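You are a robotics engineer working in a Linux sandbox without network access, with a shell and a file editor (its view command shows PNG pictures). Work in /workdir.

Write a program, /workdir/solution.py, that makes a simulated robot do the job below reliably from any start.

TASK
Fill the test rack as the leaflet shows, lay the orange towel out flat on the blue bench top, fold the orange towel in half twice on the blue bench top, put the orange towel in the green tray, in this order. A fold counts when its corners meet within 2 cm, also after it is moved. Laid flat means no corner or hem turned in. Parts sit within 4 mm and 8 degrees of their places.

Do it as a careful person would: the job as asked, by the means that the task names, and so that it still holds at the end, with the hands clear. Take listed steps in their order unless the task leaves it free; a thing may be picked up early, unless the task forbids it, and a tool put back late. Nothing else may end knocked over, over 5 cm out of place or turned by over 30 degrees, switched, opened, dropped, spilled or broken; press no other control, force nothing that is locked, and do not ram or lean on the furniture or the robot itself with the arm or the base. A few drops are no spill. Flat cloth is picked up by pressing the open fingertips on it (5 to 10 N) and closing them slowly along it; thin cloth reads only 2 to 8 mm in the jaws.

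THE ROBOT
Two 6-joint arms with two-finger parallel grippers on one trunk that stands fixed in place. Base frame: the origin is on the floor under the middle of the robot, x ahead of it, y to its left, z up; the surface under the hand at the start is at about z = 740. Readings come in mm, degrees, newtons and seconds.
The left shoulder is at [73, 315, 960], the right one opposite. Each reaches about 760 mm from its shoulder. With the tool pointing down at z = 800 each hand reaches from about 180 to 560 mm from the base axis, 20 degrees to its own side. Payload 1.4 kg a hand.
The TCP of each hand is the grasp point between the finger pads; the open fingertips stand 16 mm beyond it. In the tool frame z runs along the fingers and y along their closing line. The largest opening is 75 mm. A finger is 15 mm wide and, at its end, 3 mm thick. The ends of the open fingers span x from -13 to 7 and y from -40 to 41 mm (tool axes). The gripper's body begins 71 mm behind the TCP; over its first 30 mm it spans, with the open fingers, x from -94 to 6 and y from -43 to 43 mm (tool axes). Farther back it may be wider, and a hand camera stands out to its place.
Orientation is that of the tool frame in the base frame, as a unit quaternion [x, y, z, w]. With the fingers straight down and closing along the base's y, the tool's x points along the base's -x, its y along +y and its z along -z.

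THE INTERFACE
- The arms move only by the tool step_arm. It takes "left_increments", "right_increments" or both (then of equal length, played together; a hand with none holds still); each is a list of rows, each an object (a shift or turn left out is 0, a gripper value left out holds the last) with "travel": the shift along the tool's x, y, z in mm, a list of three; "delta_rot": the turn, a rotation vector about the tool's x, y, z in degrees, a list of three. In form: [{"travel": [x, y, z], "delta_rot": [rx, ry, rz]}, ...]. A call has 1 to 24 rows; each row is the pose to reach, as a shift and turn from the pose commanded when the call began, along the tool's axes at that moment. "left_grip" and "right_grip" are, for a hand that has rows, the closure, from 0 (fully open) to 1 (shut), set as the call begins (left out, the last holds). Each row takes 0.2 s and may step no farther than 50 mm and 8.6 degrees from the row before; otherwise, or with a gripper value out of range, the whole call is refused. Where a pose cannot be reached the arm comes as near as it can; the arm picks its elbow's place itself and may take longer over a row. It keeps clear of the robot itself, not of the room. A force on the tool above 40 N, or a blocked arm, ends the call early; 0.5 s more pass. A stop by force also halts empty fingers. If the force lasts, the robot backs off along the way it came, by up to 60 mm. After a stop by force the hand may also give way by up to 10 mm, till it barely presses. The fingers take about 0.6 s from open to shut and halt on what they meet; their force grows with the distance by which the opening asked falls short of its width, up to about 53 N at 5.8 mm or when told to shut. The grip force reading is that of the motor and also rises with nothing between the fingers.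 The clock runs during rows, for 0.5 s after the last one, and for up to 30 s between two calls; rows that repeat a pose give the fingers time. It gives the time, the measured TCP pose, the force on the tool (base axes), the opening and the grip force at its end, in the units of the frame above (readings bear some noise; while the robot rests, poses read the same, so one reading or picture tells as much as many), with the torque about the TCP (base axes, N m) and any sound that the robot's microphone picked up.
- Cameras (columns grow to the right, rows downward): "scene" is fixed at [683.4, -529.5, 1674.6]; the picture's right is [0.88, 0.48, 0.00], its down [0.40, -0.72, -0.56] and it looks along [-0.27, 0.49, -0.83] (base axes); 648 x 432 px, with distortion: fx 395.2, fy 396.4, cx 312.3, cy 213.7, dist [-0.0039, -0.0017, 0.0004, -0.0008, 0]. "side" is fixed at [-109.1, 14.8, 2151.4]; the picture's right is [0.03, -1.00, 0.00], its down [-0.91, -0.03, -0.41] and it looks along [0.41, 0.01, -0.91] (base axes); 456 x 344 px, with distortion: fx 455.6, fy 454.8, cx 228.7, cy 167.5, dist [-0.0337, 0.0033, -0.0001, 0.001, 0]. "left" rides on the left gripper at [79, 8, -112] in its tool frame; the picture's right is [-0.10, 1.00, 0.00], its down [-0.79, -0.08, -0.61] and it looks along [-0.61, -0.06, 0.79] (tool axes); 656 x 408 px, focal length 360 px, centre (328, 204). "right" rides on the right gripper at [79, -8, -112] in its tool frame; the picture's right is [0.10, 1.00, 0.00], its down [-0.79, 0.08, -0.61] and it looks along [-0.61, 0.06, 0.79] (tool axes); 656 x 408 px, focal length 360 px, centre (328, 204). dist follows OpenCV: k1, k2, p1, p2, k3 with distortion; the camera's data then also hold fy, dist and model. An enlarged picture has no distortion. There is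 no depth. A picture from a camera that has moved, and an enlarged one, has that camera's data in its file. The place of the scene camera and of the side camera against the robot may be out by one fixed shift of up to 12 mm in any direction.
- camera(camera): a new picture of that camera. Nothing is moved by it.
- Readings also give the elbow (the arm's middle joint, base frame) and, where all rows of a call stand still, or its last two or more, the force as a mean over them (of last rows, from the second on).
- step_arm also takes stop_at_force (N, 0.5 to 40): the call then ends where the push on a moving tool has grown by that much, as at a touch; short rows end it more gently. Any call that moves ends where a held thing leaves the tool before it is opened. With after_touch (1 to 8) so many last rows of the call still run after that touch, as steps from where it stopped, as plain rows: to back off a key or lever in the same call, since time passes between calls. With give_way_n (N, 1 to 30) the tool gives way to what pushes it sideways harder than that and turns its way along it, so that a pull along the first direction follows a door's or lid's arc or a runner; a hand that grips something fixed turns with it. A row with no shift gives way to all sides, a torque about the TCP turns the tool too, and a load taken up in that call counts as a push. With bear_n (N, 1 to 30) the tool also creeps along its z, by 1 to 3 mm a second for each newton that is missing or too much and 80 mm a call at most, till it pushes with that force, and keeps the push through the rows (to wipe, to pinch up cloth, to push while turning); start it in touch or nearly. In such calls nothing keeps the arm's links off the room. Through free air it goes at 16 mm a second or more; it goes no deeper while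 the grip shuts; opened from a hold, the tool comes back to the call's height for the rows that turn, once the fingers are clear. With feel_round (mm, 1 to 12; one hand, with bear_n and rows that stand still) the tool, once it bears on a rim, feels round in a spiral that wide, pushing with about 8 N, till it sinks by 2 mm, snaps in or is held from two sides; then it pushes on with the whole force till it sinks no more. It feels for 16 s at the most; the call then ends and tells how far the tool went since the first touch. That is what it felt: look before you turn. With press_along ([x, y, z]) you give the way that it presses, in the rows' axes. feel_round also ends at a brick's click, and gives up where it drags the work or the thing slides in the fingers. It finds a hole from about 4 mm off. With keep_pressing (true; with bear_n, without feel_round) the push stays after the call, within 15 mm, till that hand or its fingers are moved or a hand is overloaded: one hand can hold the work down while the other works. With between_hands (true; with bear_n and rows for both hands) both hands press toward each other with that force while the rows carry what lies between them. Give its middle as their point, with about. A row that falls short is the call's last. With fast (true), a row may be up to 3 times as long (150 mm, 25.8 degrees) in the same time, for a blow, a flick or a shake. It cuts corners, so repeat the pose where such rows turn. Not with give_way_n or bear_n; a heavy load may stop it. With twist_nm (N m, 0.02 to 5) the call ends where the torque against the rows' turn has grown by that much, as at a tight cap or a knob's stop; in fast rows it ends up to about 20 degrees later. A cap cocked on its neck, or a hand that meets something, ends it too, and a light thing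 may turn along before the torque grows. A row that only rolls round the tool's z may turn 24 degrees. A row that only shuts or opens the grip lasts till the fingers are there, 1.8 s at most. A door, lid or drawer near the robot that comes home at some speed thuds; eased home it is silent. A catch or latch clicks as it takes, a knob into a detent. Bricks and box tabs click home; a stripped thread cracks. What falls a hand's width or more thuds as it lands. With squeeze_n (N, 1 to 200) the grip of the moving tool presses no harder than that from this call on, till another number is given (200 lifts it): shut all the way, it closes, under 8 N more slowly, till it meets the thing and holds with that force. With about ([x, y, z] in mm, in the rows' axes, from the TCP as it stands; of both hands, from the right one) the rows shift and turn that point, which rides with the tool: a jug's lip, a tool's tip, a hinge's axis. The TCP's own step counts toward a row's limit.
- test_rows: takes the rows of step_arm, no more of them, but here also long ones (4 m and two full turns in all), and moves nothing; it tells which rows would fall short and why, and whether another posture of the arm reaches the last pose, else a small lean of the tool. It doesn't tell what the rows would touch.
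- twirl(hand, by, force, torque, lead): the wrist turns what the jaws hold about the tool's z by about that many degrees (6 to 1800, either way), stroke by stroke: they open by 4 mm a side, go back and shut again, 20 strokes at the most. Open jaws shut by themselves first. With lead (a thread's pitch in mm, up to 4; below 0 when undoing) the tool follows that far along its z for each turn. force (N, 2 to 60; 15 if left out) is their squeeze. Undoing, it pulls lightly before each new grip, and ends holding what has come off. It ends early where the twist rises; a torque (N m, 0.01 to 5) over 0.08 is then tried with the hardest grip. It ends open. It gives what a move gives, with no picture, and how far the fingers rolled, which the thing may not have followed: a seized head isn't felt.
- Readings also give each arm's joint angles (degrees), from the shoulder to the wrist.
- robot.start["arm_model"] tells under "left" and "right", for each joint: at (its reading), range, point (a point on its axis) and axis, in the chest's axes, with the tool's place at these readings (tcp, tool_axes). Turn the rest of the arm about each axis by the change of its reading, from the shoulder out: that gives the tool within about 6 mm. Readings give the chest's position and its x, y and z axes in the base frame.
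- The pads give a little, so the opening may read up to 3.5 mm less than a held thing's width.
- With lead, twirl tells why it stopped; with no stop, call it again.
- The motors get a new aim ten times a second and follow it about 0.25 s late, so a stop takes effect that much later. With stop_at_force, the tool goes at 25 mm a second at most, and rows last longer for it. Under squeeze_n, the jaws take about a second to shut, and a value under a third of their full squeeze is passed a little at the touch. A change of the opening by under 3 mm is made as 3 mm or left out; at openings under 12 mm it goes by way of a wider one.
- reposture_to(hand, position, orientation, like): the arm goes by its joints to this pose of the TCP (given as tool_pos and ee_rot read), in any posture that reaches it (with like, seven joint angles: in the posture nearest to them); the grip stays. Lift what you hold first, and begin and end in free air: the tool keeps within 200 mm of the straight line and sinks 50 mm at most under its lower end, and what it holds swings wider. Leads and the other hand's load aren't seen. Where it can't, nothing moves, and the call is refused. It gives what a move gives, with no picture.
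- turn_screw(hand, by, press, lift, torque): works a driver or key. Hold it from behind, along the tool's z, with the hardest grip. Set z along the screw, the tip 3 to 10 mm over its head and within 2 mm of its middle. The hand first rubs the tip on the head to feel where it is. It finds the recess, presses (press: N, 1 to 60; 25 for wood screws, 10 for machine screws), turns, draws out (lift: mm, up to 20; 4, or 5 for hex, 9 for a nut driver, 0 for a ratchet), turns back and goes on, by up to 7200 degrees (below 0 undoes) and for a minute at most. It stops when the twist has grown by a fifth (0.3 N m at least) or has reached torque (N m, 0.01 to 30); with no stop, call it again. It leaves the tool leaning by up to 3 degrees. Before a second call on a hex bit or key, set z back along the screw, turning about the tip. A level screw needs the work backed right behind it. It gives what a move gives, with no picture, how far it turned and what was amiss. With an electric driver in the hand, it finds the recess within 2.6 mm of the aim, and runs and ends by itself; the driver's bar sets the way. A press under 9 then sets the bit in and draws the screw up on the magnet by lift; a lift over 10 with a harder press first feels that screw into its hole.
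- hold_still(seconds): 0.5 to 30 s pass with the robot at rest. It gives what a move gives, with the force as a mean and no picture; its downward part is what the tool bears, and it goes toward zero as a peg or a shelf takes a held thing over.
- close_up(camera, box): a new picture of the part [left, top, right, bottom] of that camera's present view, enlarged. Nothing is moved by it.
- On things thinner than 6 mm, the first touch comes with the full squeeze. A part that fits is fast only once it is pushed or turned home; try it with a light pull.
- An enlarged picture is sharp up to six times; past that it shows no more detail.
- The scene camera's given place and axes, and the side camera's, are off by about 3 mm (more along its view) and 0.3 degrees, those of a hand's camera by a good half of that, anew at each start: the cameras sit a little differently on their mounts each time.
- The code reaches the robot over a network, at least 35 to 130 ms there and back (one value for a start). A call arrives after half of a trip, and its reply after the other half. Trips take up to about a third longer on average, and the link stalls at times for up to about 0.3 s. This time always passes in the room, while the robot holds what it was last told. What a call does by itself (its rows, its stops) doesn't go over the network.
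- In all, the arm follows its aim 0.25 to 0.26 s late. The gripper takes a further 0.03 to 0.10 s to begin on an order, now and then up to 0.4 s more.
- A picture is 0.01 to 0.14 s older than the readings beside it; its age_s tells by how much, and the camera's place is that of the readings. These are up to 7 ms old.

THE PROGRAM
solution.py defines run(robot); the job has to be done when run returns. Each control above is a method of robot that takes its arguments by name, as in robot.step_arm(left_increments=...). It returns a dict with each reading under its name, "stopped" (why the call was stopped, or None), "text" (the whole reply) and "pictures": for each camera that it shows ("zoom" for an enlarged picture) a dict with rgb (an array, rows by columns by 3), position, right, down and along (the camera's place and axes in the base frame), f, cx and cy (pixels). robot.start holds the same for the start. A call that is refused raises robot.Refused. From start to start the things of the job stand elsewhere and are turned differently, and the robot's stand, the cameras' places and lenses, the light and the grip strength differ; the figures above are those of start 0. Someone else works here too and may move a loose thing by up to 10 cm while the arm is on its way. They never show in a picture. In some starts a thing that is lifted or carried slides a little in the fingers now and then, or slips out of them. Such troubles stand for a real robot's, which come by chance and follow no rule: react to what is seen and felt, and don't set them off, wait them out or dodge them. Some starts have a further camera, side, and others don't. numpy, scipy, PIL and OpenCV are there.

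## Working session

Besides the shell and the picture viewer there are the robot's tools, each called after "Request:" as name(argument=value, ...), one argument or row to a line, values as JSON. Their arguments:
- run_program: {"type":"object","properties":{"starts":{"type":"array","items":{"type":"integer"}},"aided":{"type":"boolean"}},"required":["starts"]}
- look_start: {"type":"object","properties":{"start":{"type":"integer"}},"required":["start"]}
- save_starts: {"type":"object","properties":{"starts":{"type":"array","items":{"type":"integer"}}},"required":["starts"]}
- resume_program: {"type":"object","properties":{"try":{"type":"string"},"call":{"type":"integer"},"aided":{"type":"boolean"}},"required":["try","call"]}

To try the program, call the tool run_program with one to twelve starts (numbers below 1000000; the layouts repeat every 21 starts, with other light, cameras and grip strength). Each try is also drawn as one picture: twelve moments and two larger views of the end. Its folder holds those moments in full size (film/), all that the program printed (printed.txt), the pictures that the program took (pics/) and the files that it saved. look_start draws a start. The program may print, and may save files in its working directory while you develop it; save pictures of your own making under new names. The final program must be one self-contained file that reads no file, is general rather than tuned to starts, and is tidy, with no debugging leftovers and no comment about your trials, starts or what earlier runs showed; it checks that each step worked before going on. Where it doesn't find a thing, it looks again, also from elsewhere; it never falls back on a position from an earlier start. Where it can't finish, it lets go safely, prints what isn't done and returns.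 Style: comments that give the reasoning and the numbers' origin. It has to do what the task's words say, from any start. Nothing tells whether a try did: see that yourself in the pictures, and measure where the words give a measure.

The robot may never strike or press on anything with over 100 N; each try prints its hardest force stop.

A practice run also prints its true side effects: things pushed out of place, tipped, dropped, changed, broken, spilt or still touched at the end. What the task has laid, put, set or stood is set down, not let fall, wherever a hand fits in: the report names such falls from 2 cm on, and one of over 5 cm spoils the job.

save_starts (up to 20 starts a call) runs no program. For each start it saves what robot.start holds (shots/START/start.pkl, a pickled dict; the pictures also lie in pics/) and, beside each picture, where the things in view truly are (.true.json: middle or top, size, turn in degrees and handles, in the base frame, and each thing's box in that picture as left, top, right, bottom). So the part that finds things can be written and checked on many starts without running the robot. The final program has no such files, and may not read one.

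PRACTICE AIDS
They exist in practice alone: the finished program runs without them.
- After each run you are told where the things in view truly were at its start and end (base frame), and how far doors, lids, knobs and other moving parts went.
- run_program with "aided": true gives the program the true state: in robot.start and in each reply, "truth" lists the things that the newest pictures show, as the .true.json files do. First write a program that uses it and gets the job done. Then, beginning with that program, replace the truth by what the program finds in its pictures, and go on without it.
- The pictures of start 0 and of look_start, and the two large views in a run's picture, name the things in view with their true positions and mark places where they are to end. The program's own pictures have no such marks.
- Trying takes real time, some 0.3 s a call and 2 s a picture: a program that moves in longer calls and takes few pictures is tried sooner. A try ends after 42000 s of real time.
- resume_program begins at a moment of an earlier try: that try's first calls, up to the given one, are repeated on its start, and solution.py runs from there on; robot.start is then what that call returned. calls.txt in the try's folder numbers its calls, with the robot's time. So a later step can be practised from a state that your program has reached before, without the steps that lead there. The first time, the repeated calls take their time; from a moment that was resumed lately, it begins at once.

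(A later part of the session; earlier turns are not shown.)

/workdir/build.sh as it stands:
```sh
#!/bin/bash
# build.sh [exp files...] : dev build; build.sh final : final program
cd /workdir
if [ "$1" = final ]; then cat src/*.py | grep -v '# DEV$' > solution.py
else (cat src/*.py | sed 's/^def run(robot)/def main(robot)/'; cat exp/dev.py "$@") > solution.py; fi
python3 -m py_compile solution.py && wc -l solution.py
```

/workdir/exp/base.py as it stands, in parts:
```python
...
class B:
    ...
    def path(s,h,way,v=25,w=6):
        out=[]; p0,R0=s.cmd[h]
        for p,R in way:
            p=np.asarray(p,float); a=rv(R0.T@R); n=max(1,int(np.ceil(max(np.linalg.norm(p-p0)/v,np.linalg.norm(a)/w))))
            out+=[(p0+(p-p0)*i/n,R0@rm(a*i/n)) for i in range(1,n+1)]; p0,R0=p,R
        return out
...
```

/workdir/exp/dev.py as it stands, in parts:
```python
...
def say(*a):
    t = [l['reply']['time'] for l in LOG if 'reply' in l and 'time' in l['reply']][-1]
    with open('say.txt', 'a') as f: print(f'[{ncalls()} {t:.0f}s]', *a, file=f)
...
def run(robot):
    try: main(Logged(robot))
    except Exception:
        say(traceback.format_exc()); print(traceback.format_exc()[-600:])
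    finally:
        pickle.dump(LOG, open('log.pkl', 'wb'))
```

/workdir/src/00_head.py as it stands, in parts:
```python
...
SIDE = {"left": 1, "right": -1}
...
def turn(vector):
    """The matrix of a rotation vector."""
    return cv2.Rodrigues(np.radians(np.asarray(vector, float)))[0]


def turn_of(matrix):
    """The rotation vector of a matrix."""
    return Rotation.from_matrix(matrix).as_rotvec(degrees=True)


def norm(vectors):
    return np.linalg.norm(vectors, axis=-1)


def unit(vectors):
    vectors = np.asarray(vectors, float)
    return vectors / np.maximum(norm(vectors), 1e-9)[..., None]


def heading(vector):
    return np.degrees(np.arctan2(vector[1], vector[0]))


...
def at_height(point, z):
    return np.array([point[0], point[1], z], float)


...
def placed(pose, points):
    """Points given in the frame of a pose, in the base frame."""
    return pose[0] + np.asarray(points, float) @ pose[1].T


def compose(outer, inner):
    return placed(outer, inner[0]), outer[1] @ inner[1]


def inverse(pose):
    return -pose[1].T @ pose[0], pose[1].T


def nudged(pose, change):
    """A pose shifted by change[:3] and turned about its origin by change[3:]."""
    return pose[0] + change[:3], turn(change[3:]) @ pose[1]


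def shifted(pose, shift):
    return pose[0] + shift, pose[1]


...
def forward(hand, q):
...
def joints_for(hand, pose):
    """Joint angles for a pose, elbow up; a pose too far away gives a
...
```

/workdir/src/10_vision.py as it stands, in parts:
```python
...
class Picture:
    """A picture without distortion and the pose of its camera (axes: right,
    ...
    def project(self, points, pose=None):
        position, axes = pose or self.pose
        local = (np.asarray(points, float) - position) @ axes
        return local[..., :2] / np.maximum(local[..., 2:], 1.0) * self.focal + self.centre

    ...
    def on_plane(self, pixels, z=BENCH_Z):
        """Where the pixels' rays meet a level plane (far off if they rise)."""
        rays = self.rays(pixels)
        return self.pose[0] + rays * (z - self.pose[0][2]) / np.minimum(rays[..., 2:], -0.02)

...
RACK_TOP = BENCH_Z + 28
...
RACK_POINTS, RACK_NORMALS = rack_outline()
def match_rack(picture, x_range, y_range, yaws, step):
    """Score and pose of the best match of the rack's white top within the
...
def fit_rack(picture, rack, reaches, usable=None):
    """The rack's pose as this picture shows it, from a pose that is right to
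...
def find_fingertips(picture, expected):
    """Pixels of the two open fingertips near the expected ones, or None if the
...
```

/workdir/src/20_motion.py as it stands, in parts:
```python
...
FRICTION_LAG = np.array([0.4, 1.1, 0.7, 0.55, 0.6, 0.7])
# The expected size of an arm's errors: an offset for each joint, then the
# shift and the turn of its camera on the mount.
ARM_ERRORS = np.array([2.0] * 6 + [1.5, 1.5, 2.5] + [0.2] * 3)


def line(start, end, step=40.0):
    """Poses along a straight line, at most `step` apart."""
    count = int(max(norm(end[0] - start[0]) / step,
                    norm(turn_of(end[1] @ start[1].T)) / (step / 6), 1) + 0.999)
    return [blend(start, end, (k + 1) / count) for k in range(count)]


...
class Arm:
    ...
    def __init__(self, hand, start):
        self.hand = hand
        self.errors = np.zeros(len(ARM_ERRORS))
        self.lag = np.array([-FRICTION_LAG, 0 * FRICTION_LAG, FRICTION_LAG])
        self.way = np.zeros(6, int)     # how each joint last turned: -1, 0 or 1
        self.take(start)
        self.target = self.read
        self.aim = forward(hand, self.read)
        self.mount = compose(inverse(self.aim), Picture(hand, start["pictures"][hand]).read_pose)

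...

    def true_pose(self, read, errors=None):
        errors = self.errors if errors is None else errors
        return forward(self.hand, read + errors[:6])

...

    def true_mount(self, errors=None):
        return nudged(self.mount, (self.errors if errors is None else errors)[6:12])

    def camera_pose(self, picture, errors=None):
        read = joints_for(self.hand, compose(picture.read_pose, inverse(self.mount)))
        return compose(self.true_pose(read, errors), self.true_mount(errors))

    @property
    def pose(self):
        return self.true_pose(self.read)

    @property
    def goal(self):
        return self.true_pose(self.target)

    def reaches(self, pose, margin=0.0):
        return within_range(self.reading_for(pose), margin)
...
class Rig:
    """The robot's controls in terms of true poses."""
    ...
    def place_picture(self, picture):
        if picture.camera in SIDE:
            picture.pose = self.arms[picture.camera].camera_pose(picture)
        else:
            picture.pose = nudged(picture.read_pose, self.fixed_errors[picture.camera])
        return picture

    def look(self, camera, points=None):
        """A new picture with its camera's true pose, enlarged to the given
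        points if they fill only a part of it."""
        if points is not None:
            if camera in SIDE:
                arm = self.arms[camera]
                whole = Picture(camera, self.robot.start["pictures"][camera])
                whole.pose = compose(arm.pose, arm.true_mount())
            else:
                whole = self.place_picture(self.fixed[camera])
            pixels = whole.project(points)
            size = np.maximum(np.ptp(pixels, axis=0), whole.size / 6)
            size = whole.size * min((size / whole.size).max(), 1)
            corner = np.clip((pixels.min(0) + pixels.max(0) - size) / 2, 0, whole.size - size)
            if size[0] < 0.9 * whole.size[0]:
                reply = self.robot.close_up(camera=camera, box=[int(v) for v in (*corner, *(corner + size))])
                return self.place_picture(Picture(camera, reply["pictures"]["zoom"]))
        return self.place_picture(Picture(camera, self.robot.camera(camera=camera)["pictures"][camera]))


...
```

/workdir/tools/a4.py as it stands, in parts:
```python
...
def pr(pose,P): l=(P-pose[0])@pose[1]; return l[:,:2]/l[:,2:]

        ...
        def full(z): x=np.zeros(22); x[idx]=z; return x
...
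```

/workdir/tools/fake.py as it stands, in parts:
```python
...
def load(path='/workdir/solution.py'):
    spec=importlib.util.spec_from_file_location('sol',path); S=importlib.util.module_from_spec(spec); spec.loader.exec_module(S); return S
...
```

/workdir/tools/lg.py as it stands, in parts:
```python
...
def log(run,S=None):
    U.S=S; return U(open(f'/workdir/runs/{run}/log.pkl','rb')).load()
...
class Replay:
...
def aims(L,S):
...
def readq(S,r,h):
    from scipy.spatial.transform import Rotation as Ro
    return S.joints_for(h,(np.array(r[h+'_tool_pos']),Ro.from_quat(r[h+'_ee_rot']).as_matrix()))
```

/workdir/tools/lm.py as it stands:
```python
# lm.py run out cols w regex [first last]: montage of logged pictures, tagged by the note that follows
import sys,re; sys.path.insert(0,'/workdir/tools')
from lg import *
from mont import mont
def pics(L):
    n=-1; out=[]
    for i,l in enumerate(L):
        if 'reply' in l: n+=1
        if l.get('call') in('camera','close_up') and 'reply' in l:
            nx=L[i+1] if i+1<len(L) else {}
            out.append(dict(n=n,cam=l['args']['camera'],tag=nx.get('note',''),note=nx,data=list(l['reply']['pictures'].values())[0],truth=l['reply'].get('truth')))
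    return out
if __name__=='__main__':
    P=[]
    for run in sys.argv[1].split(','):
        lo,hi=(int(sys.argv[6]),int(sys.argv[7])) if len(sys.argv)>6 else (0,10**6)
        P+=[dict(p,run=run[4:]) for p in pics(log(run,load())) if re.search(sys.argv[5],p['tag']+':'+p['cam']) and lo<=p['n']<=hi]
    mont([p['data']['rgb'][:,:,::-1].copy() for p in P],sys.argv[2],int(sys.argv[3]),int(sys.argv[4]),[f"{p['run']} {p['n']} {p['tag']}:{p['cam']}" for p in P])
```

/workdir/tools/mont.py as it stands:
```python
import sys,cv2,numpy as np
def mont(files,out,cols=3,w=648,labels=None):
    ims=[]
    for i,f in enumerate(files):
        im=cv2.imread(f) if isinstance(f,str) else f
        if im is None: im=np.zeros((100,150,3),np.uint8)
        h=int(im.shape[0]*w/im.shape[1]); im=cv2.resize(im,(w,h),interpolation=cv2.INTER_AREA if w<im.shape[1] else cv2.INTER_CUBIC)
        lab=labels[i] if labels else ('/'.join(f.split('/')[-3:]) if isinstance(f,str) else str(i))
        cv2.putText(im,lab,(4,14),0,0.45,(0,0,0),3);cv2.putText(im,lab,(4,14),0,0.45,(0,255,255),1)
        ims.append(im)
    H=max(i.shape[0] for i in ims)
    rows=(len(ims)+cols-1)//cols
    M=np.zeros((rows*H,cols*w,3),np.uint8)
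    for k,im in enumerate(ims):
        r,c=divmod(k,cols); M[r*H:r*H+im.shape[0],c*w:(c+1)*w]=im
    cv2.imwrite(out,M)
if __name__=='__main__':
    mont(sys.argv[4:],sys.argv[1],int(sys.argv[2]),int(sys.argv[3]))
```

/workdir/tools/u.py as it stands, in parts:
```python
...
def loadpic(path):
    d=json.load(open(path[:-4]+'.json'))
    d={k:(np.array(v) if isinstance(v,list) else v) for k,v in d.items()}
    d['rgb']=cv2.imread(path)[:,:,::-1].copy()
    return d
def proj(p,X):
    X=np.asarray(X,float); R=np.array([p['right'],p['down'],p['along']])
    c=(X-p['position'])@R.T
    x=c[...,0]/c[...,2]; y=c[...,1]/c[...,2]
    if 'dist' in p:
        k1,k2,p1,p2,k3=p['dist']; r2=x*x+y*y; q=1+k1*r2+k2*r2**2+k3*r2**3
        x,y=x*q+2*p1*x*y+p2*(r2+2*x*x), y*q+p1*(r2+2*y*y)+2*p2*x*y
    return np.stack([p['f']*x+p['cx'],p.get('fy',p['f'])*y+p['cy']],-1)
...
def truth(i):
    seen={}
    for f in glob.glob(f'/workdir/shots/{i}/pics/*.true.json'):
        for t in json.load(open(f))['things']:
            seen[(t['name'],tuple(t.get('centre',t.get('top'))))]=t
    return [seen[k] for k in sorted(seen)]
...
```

```bash
cd /workdir
python3 - <<'E'
s=open('src/20_motion.py').read()
s=s.replace('''# The expected size of an arm's errors: an offset for each joint, then the
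# shift and the turn of its camera on the mount.
ARM_ERRORS = np.array([2.0] * 6 + [1.5, 1.5, 2.5] + [0.2] * 3)
''','''# The expected size of an arm's errors: an offset for each joint (the brief's
# 2 to 6 degrees lie in the wrist), the shift and the turn of its camera on the
# mount, and the shift of the TCP in a middle posture ("some millimetres").
ARM_ERRORS = np.array([0.5, 0.7, 0.7, 3, 2.5, 3] + [1.5, 1.2, 2.5] + [0.2] * 3 + [4] * 3)
MIDDLE_POSTURE = np.array([0, 20, 100, 60, 0, 0.0])
''')
s=s.replace('''        self.errors = np.zeros(len(ARM_ERRORS))
        self.lag''','''        self.set_errors(np.zeros(len(ARM_ERRORS)))
        self.lag''')
a=s.index('    def true_pose(self, read'); b=s.index('    @property\n    def pose')
s=s[:a]+'''    def set_errors(self, errors):
        self.errors = errors
        self.shift = (errors[12:] + forward(self.hand, MIDDLE_POSTURE)[0]
                      - forward(self.hand, MIDDLE_POSTURE + errors[:6])[0])

    def true_pose(self, read):
        return shifted(forward(self.hand, read + self.errors[:6]), self.shift)

    def reading_for(self, pose):
        return joints_for(self.hand, shifted(pose, -self.shift)) - self.errors[:6]

    def reading_at(self, picture):
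        return joints_for(self.hand, compose(picture.read_pose, inverse(self.mount)))

    @property
    def true_mount(self):
        return nudged(self.mount, self.errors[6:12])

'''+s[b:]
s=s.replace("picture.pose = self.arms[picture.camera].camera_pose(picture)","arm = self.arms[picture.camera]\n            picture.pose = compose(arm.true_pose(arm.reading_at(picture)), arm.true_mount)")
s=s.replace("compose(arm.pose, arm.true_mount())","compose(arm.pose, arm.true_mount)")
open('src/20_motion.py','w').write(s)
E
cat > src/30_calibrate.py <<'E'
# ------------------------------------------------------------- calibration
# The rack is flat, finely marked and of known height, so each picture of it
# tells where the camera was.  A few such pictures give the errors of both arms
# and of the fixed cameras, all against the same rack.

FINGERTIPS = np.array([[6.6, -39, 13.2], [6.6, 39, 13.2]])  # as the camera sees them, open
FIXED_ERRORS = np.array([8.0] * 3 + [0.3] * 3)              # from the brief
JOINT_PLAY = np.array([0.1, 0.1, 0.15, 0.2, 0.2, 0.2])      # what the offsets leave unexplained


class Sighting:
    """Points of the rack and the pixels at which a picture shows them."""

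    def __init__(self, picture, rack, good):
        self.picture = picture
        self.points = RACK_POINTS[good][::good.sum() // 12]
        self.pixels = picture.project(placed(rack, self.points))


def sight_rack(picture, rack):
    """A sighting of the rack near the given pose, or None.  The camera's aim
    is less sure than its place, so the camera is turned towards the match."""
    for reach, yaws, step in ((170, (-6, 0, 6), 4), (55, (-6, -3, 0, 3, 6), 2.5)):
        ranges = rack[0][:2, None] + [-reach, reach]
        score, found = match_rack(picture, *ranges, heading(rack[1][:, 0]) + np.array(yaws), step)
        rays = unit([found[0] - picture.pose[0], rack[0] - picture.pose[0]])
        picture.pose = picture.pose[0], turn(np.degrees(np.cross(*rays))) @ picture.pose[1]
    fit, good = fit_rack(picture, (rack[0], found[1]), (7, 4, 2, 1.2))
    return Sighting(picture, fit, good) if score > 0.5 and good.mean() > 0.6 else None


def calibrate(rig, rack, sightings, fingertips):
    """Set the errors of arms and cameras that explain the sightings and the
    fingertips' pixels best; returns the rack's pose."""
    spreads = ([[20, 20, 5]] + [ARM_ERRORS] * 2 + [FIXED_ERRORS] * len(rig.fixed)
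               + [JOINT_PLAY] * len(sightings))
    cuts = np.cumsum([len(spread) for spread in spreads])
    readings = [rig.arms[s.picture.camera].reading_at(s.picture) if s.picture.camera in SIDE else None
                for s in sightings]

    def apply(x):
        (dx, dy, yaw), *parts = np.split(x, cuts[:-1])
        for arm in rig.arms.values():
            arm.set_errors(parts.pop(0))
        for name in rig.fixed:
            rig.fixed_errors[name] = parts.pop(0)
        return nudged(rack, np.array([dx, dy, 0, 0, 0, yaw])), parts

    def errors(x):
        moved, plays = apply(x)
        misses = []
        for sighting, reading, play in zip(sightings, readings, plays):
            picture = sighting.picture
            if reading is None:
                pose = nudged(picture.read_pose, rig.fixed_errors[picture.camera])
            else:
                arm = rig.arms[picture.camera]
                pose = compose(arm.true_pose(reading + play), arm.true_mount)
            misses.append(picture.project(placed(moved, sighting.points), pose) - sighting.pixels)
        for picture, pixels in fingertips:
            misses.append(picture.project(FINGERTIPS, rig.arms[picture.camera].true_mount) - pixels)
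        return np.concatenate([np.concatenate(misses).ravel() / 0.5, x / np.concatenate(spreads)])

    return apply(least_squares(errors, np.zeros(cuts[-1]), max_nfev=6).x)[0]


E
sed -i 's/arm.true_mount()/arm.true_mount/' exp/e3.py; ./build.sh exp/e3.py
cat > tools/a6.py <<'E'
import sys; sys.path.insert(0,'tools')
from lg import *
from lm import pics
import time
S=load(); globals().update({k:v for k,v in vars(S).items() if not k.startswith('__') and k not in('LOG',)})
def calib(run,sub=None):
    L=log(run); rig=Rig(Replay(L)); T=L[0]['reply']['truth']
    rack=(at_height([t for t in T if t['name']=='test rack'][0]['centre'],RACK_TOP),np.eye(3))
    V=[];tips=[]
    for p in pics(L):
        pic=rig.place_picture(Picture(p['cam'],p['data']))
        if p['tag']=='rack':
            s=sight_rack(pic,rack)
            if s: V.append(s)
        if p['tag']=='tips':
            t=find_fingertips(pic,pic.project([[3,-39,15],[3,39,15]],rig.arms[p['cam']].mount))
            if t is not None: tips.append((pic,t))
    use=[v for v in V if v.picture.camera not in SIDE]
    for h in SIDE:
        W=[v for v in V if v.picture.camera==h]
        use+=W if sub is None else [W[k] for k in sub if k<len(W)]
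    t0=time.time(); r=calibrate(rig,rack,use,tips)
    return L,rig,rack,r,V,use,time.time()-t0,len(tips)
if __name__=='__main__':
  for s in (13,17,2):
    for sub in (None,(0,3,6,8),(1,4,7)):
        L,rig,rack,r,V,use,t,nt=calib(f'006_start{s}',sub)
        print(s,sub,f'{t:.1f}s',nt,'rack',r[0]-rack[0],round(heading(r[1][:,0]),2),end=' ')
        for h in SIDE:
            E=[norm((rig.place_picture(v.picture).on_plane(v.pixels,RACK_TOP)-placed(r,v.points)).mean(0)) for v in V if v.picture.camera==h]
            print(h,np.round([np.mean(E),np.max(E)],1),rig.arms[h].errors[[0,1,2,3,4,5,12,13,14]],end=' ')
        print()
E
python3 tools/a6.py
```

```text
744 solution.py
13 None 1.4s 0 rack [-2.   0.8  0. ] -0.07 left [1.6 4. ] [-0.7  0.3  0.2  2.1  2.4 -1.2 -1.7  2.8 -1.1] right [2.3 4.8] [-0.2 -0.3  0.   5.3 -0.9  0.5 -1.1 -1.8  1.1] 
13 (0, 3, 6, 8) 0.5s 0 rack [-1.   1.2  0. ] -0.11 left [2.  5.5] [-0.6  0.2  0.1  2.3  2.5 -1.4 -2.1  3.  -1.2] right [ 3.7 12.7] [-0.2 -0.4  0.1  5.2 -1.2  0.3 -1.1 -2.1 -0.8] 
13 (1, 4, 7) 0.3s 0 rack [-1.9  0.5  0. ] -0.13 left [1.3 2.4] [-0.4  0.4  0.4  2.   2.3 -1.5 -1.5  2.9 -0.8] right [3.3 8.5] [-0.1 -0.4  0.   5.  -0.7  0.5 -1.3 -1.8 -1. ] 
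17 None 1.6s 2 rack [ 0.8 -3.   0. ] -0.08 left [3.6 7.3] [ 0.1  0.5  0.2 -3.3 -0.6 -3.9 -0.1  0.1 -1.2] right [2.  3.6] [-0.2  0.   0.4 -0.6  0.7 -2.4  1.6 -2.1  0.5] 
17 (0, 3, 6, 8) 0.5s 2 rack [ 0.9 -3.1  0. ] -0.08 left [ 4.3 10.3] [ 0.1  0.5  0.3 -3.5 -0.6 -3.8  0.2 -0.  -0.9] right [2.5 5.3] [-0.1  0.1  0.3 -0.5  0.5 -2.6  1.2 -1.9  1. ] 
17 (1, 4, 7) 0.4s 2 rack [ 0.9 -2.8  0. ] -0.09 left [3.9 7.7] [ 0.2  0.4  0.1 -3.  -0.5 -3.9 -0.2 -0.1 -1.1] right [2.1 3.8] [-0.2 -0.1 -0.  -0.2  0.7 -2.5  1.5 -1.9  0.8] 
2 None 1.5s 1 rack [-1.7 -2.2  0. ] -0.03 left [2.1 2.9] [-0.1  0.4  0.2 -1.2 -0.2  0.5 -1.4 -0.1 -1.7] right [1.7 3.6] [-0.4  0.1 -0.5 -2.3  1.7 -0.7  0.8 -1.1 -1.1] 
2 (0, 3, 6, 8) 0.4s 1 rack [-1.1 -2.3  0. ] -0.03 left [2.4 3.9] [ 0.   0.4  0.2 -1.2 -0.1  0.4 -1.3  0.1 -1.2] right [1.9 4.4] [-0.5  0.1 -0.4 -2.4  1.7 -0.7  0.6 -1.3 -1.2] 
2 (1, 4, 7) 0.3s 1 rack [-2.  -2.3  0. ] -0.02 left [2.5 4.4] [-0.3  0.4  0.1 -1.3 -0.2  0.6 -0.8 -1.  -2.3] right [2.5 3.9] [-0.1 -0.  -0.1 -2.4  1.5 -0.9  0.3 -0.1 -0.9] 
```

```bash
cd /workdir; python3 - <<'E'
import re
s=open('tools/a4.py').read()
s=s[:s.index('PRI=')]+'''
for s_,h,W,m in A:
    L=log(f'006_start{s_}'); n=-1; lag={}
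    for l,aim,rows in aims(L,S):
        if 'reply' in l: n+=1
        if h in rows: cur=joints_for(h,aim[h])-readq(S,l['reply'],h); Q=np.array([joints_for(h,p) for p in rows[h]]); 
        if h in rows:
            for d in np.diff(Q,axis=0): way=np.where(abs(d)>.1,np.sign(d),way if 'way' in dir() else 0)
        if l.get('call') in('camera','close_up') and 'cur' in dir(): lag[n]=(cur,way.copy())
    for v in W: v['lag'],v['way']=lag[v['n']]
PRI=np.r_[ARM_ERRORS[:12],[20]*3]
def res(x,g,feat,h,W,mount,raw=False):
    out=[]
    for v in W:
        cam=compose(forward(h,v['q']+x[:6]+feat(v,g)),nudged(mount,x[6:12])); cam=shifted(cam,x[12:15])
        out.append(np.r_[(cam[0]-v['true'][0])/1.0,(pr(cam,v['P'])-pr(v['true'],v['P'])).mean(0)*57.3/.15,turn_of(cam[1]@v['true'][1].T)/.2])
    return np.concatenate(out+[x/PRI])
def grav(v):
    h=v['cam']; R=forward(h,v['q'])[1]; return -R[2]
def t5(v): g=grav(v); return np.array([0,0,0,0,0,g[1]])
for name,ng,feat in (('none',1,lambda v,g:0),('way',6,lambda v,g:g*v['way']),('lag',6,lambda v,g:g*v['lag']),('tau',6,lambda v,g:g*(v['tau']+t5(v))),('sgn',6,lambda v,g:g*np.tanh((v['tau']+t5(v))/.01)),
    ('scale',6,lambda v,g:g*v['q']/57),('all',18,lambda v,g:g[:6]*v['way']+g[6:12]*(v['tau']+t5(v))+g[12:]*np.tanh((v['tau']+t5(v))/.01))):
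    n=len(A); B=[a for a in A if len(a[2])>7]; n=len(B)
    F=lambda z:np.concatenate([res(z[15*i:15*i+15],z[15*n:],feat,*B[i][1:]) for i in range(n)]+[z[15*n:]/10])
    z=least_squares(F,np.zeros(15*n+ng),max_nfev=4).x
    print(name,(F(z)**2).sum().round(),z[15*n:])
'''
open('tools/a7.py','w').write(s)
E
time python3 tools/a7.py
```

```text
none 6056.0 [0.]
way 5951.0 [-0.11  0.07  0.11  0.06  0.03 -0.25]
lag 5892.0 [-0.48  0.07  0.08 -0.02  0.02 -0.39]
tau 6028.0 [ 0.    0.14  0.21  0.18 -0.01 -0.18]
sgn 5828.0 [-0.    0.39 -0.13  0.2  -0.02 -0.06]
scale 6006.0 [-0.05  0.08  0.07 -0.18  0.03  0.02]
all 5721.0 [-0.11  0.07  0.09  0.07  0.05 -0.28 -0.   -0.09  0.17  0.04 -0.   -0.05  0.    0.39 -0.22  0.19  0.06 -0.04]
real	0m23.222s
user	0m25.390s
sys	0m0.139s
```

```bash
cd /workdir; sed -i "s/,max_nfev=4)/,method='lm',max_nfev=400)/" tools/a7.py; python3 tools/a7.py; sed -i "s/max_nfev=6)/method=\"lm\", ftol=1e-3)/" src/30_calibrate.py; ./build.sh exp/e3.py; python3 tools/a6.py | cut -c1-200
```

```text
none 651.0 [0.]
way 583.0 [-0.11 -0.02 -0.02 -0.07  0.   -0.01]
lag 546.0 [-0.37 -0.08 -0.1  -0.18  0.02 -0.11]
tau 540.0 [ 0.    0.4   0.79  4.74 -2.44 -0.13]
sgn 497.0 [ 0.    0.31  0.12  0.24 -0.05 -0.04]
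scale 501.0 [-0.2  -0.11 -0.22 -0.74  0.15 -0.1 ]
all 416.0 [-0.11 -0.04 -0.02 -0.02 -0.06 -0.08  0.    0.33  0.98  4.16 -7.82  0.12  0.    0.37 -0.28  0.07  0.12 -0.04]
744 solution.py
13 None 1.7s 0 rack [-2.   0.8  0. ] -0.07 left [1.6 4. ] [-0.7  0.3  0.2  2.1  2.4 -1.2 -1.7  2.8 -1.1] right [2.3 4.8] [-0.2 -0.3  0.   5.3 -0.9  0.5 -1.1 -1.8  1.1] 
13 (0, 3, 6, 8) 0.5s 0 rack [-1.   1.2  0. ] -0.11 left [2.  5.5] [-0.6  0.2  0.1  2.3  2.5 -1.4 -2.1  3.  -1.2] right [ 3.7 12.7] [-0.2 -0.4  0.1  5.2 -1.2  0.3 -1.1 -2.1 -0.8] 
13 (1, 4, 7) 0.3s 0 rack [-1.9  0.5  0. ] -0.13 left [1.3 2.4] [-0.4  0.4  0.4  2.   2.3 -1.5 -1.5  2.9 -0.8] right [3.3 8.5] [-0.1 -0.4  0.   5.  -0.7  0.5 -1.3 -1.8 -1. ] 
17 None 2.0s 2 rack [ 0.8 -3.   0. ] -0.08 left [3.6 7.3] [ 0.1  0.5  0.2 -3.3 -0.6 -3.9 -0.1  0.1 -1.2] right [2.  3.6] [-0.2  0.   0.4 -0.6  0.7 -2.4  1.6 -2.1  0.5] 
17 (0, 3, 6, 8) 0.5s 2 rack [ 0.9 -3.1  0. ] -0.08 left [ 4.3 10.3] [ 0.1  0.5  0.3 -3.5 -0.6 -3.8  0.2 -0.  -0.9] right [2.5 5.3] [-0.1  0.1  0.3 -0.5  0.5 -2.6  1.2 -1.9  1. ] 
17 (1, 4, 7) 0.4s 2 rack [ 0.9 -2.8  0. ] -0.09 left [3.9 7.7] [ 0.2  0.4  0.1 -3.  -0.5 -3.9 -0.2 -0.1 -1.1] right [2.1 3.8] [-0.2 -0.1 -0.  -0.2  0.7 -2.5  1.5 -1.9  0.8] 
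2 None 1.6s 1 rack [-1.7 -2.2  0. ] -0.03 left [2.1 2.9] [-0.1  0.4  0.2 -1.2 -0.2  0.5 -1.4 -0.1 -1.7] right [1.7 3.6] [-0.4  0.1 -0.5 -2.3  1.7 -0.7  0.8 -1.1 -1.1] 
2 (0, 3, 6, 8) 0.5s 1 rack [-1.1 -2.3  0. ] -0.03 left [2.4 3.9] [ 0.   0.4  0.2 -1.2 -0.1  0.4 -1.3  0.1 -1.2] right [1.9 4.4] [-0.5  0.1 -0.4 -2.4  1.7 -0.7  0.6 -1.3 -1.2] 
2 (1, 4, 7) 0.3s 1 rack [-2.  -2.3  0. ] -0.02 left [2.5 4.4] [-0.3  0.4  0.1 -1.3 -0.2  0.6 -0.8 -1.  -2.3] right [2.5 3.9] [-0.1 -0.  -0.1 -2.4  1.5 -0.9  0.3 -0.1 -0.9] 
```

```bash
cd /workdir; cat > tools/a8.py <<'E'
import sys,json,cv2,numpy as np; sys.path.insert(0,'tools')
import u
img=np.full((900,1800,3),255,np.uint8); B=[]
col={'acid':(255,0,0),'ammo':(0,160,0),'nitr':(0,0,255),'sample v':(90,90,90),'sample c':(0,200,200),'oran':(0,120,255),'green t':(120,255,120)}
rng=np.random.default_rng(0)
for i in range(40):
    for cam in('left','right','scene','side'):
        rgb=cv2.imread(f'shots/{i}/pics/000_{cam}.png')[:,:,::-1].astype(np.float32)
        rgb=cv2.GaussianBlur(rgb,(0,0),.8)+4
        m=(rgb[...,2]>1.25*rgb[...,0])&(rgb[...,2]>.98*rgb[...,1])&(rgb[...,2]>60)
        b=np.median(rgb[m],0); B.append(np.r_[b,m.mean()])
        L=np.log(rgb/b); U,V,l=L[...,0]-L[...,1],L[...,2]-L[...,1],L[...,1]
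        for t in json.load(open(f'shots/{i}/pics/000_{cam}.true.json'))['things']:
            c=[v for k,v in col.items() if t['name'].startswith(k)]
            if not c or cam in('scene','side') and t['name'][0] in 'ans': continue
            x0,y0,x1,y1=np.int32(t['box']); 
            if x1-x0<4 or y1-y0<4: continue
            xs,ys=rng.integers(x0,x1,60).clip(0,rgb.shape[1]-1),rng.integers(y0,y1,60).clip(0,rgb.shape[0]-1)
            for x,y in zip(xs,ys):
                p=(int(300+U[y,x]*280),int(300-V[y,x]*280)); cv2.circle(img,p,1,c[0],-1)
                if t['name'].startswith('sample v') or t['name'].startswith('acid'): cv2.circle(img,(int(1400+(U[y,x]-V[y,x])*280),int(300-l[y,x]*250)),1,c[0],-1)
for k in np.arange(-2,2.1,.5):
    cv2.line(img,(int(300+k*280),0),(int(300+k*280),900),(200,200,200)); cv2.line(img,(0,int(300-k*280)),(900,int(300-k*280)),(200,200,200))
    if abs(k)<1.6: cv2.line(img,(int(1400+k*280),0),(int(1400+k*280),900),(200,200,200))
    cv2.line(img,(950,int(300-k*250)),(1800,int(300-k*250)),(200,200,200))
cv2.imwrite('v/m.png',img); B=np.array(B); np.set_printoptions(precision=2,suppress=True)
R=np.c_[B[:,2]/B[:,0],B[:,2]/B[:,1],B[:,1],B[:,3]]; print(np.percentile(R,[0,5,50,95,100],axis=0))
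E
python3 tools/a8.py
```

```text
Traceback (most recent call last):
  File "/workdir/tools/a8.py", line 16, in <module>
    x0,y0,x1,y1=np.int32(t['box']);
                         ~^^^^^^^
KeyError: 'box'
```

View /workdir/v/m.png

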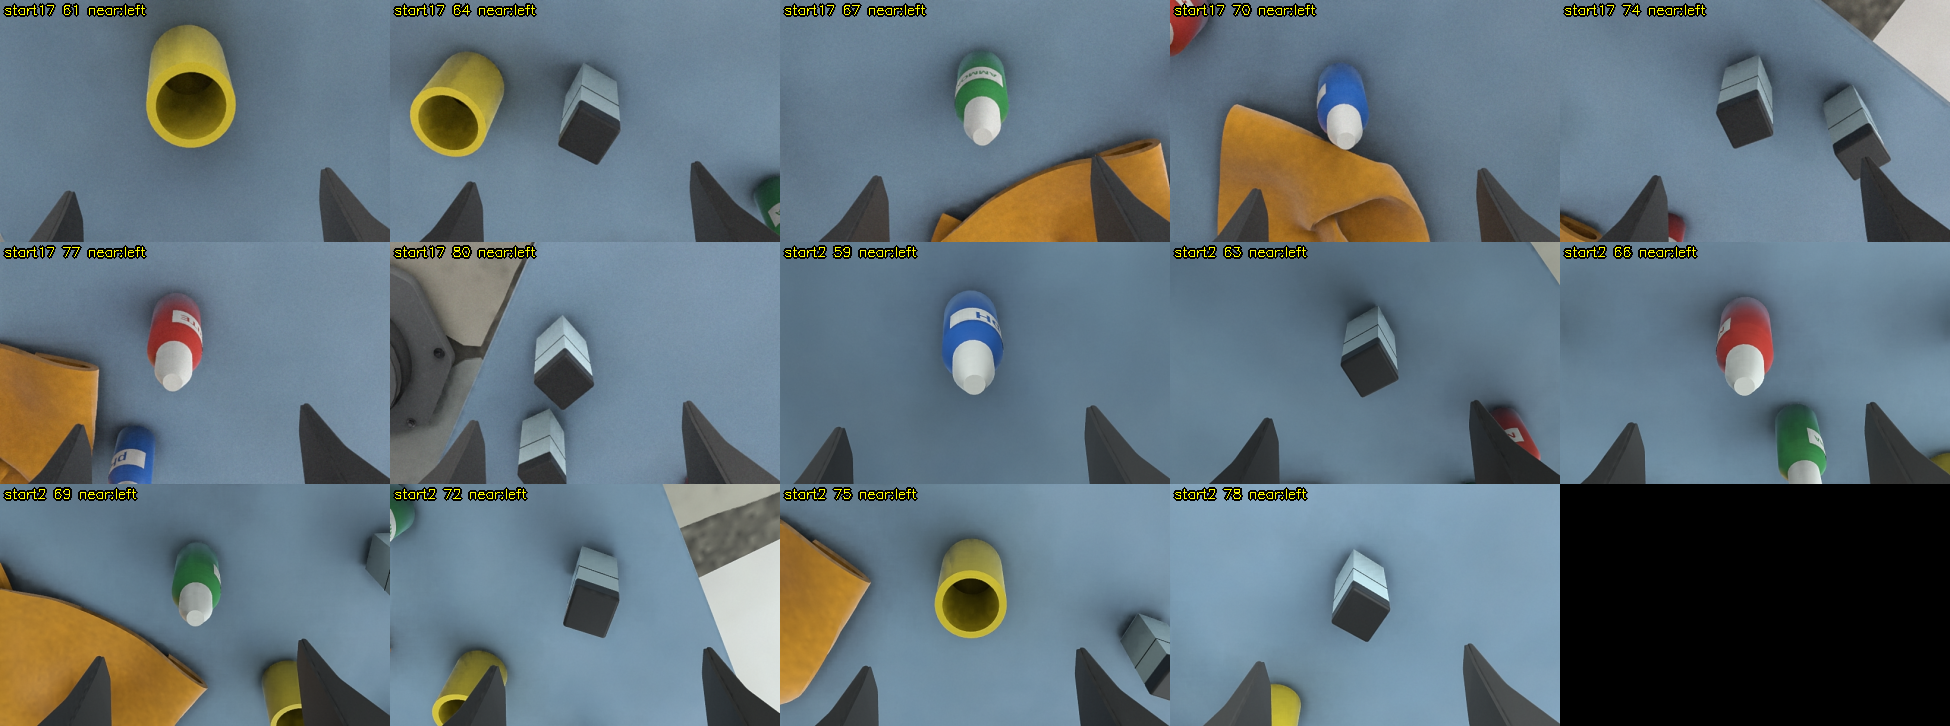

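```bash
cd /workdir; python3 -c "
import json;print(json.load(open('shots/0/pics/000_left.true.json'))['things'][0])"; K=$(python3 -c "
import json;print([k for k in json.load(open('shots/0/pics/000_left.true.json'))['things'][0] if 'box' in k or 'pix' in k][0])"); sed -i "s/np.int32(t\['box'\]);/np.int32(t.get('$K',[0,0,0,0]));/" tools/a8.py; python3 tools/a8.py && python3 -c "
import cv2;i=cv2.imread('v/m.png');cv2.imwrite('v/m.png',cv2.resize(i,None,fx=.75,fy=.75,interpolation=cv2.INTER_AREA))"
```

```text
{'name': 'acidity test bottle', 'centre': [392.0, 314.0, 776.0], 'size': [25.0, 25.0, 72.0], 'yaw': -128.0, 'tilt': 0, 'foot_top_z': [740.0, 812.0], 'box': [141, 215, 175, 256]}
[[  1.26   1.05  77.04   0.  ]
 [  1.26   1.08 102.56   0.  ]
 [  1.36   1.13 140.15   0.29]
 [  1.57   1.27 163.16   0.55]
 [  2.01   1.48 198.48   0.58]]
```

View /workdir/v/m.png

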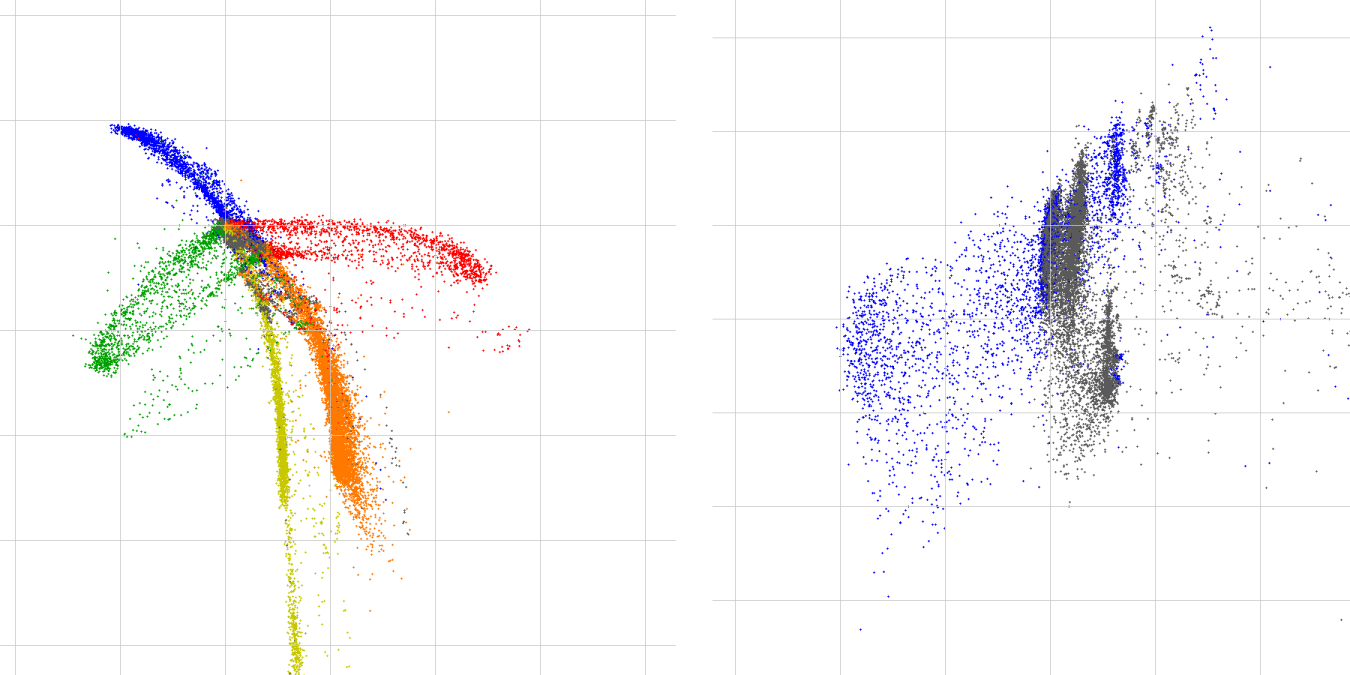

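```bash
cd /workdir; python3 - <<'E'
import sys,json,cv2,numpy as np; sys.path.insert(0,'tools')
import u
from mont import mont
np.set_printoptions(precision=2,suppress=True)
R=[]
for i in range(40):
    b=[t for t in u.truth(i) if t['name']=='blue bench top'][0]['top']
    X=np.array([[b[0]+x,b[1]+y,740] for x in range(-300,100,20) for y in range(-150,500,20)])
    for cam in('left','right','scene','side'):
        p=u.loadpic(f'shots/{i}/pics/000_{cam}.png'); uv=u.proj(p,X).astype(int); H,W=p['rgb'].shape[:2]
        ok=(uv[:,0]>=0)&(uv[:,0]<W)&(uv[:,1]>=0)&(uv[:,1]<(150 if cam in('left','right') else H))
        if ok.sum()<20: continue
        c=p['rgb'][uv[ok,1],uv[ok,0]].astype(float); c=c[c[:,2]/c[:,0].clip(1)>=np.percentile(c[:,2]/c[:,0].clip(1),30)]; m=np.median(c,0)
        R.append((m[2]/m[0],m[2]/m[1],m[1],i,cam))
A=np.array([r[:3] for r in R]); print(np.percentile(A,[0,5,50,95,100],axis=0))
pick=[sorted(R,key=lambda r:r[k])[j] for k in range(3) for j in(0,3,-1)]
print([(round(r[0],2),round(r[1],2),r[2],r[3],r[4]) for r in pick])
mont([f'shots/{r[3]}/pics/000_{r[4]}.png' for r in pick],'v/m2.png',5,380)
E
```

```text
[[  1.17   1.02 101.  ]
 [  1.21   1.06 110.8 ]
 [  1.36   1.13 137.  ]
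 [  1.5    1.19 159.  ]
 [  1.62   1.24 197.  ]]
[(np.float64(1.17), np.float64(1.04), np.float64(144.0), 35, 'scene'), (np.float64(1.18), np.float64(1.05), np.float64(135.0), 36, 'scene'), (np.float64(1.62), np.float64(1.21), np.float64(104.0), 20, 'right'), (np.float64(1.17), np.float64(1.02), np.float64(152.0), 18, 'scene'), (np.float64(1.17), np.float64(1.04), np.float64(144.0), 35, 'scene'), (np.float64(1.59), np.float64(1.24), np.float64(123.0), 29, 'left'), (np.float64(1.18), np.float64(1.03), np.float64(101.0), 35, 'right'), (np.float64(1.36), np.float64(1.1), np.float64(105.0), 36, 'right'), (np.float64(1.32), np.float64(1.1), np.float64(197.0), 32, 'side')]
```

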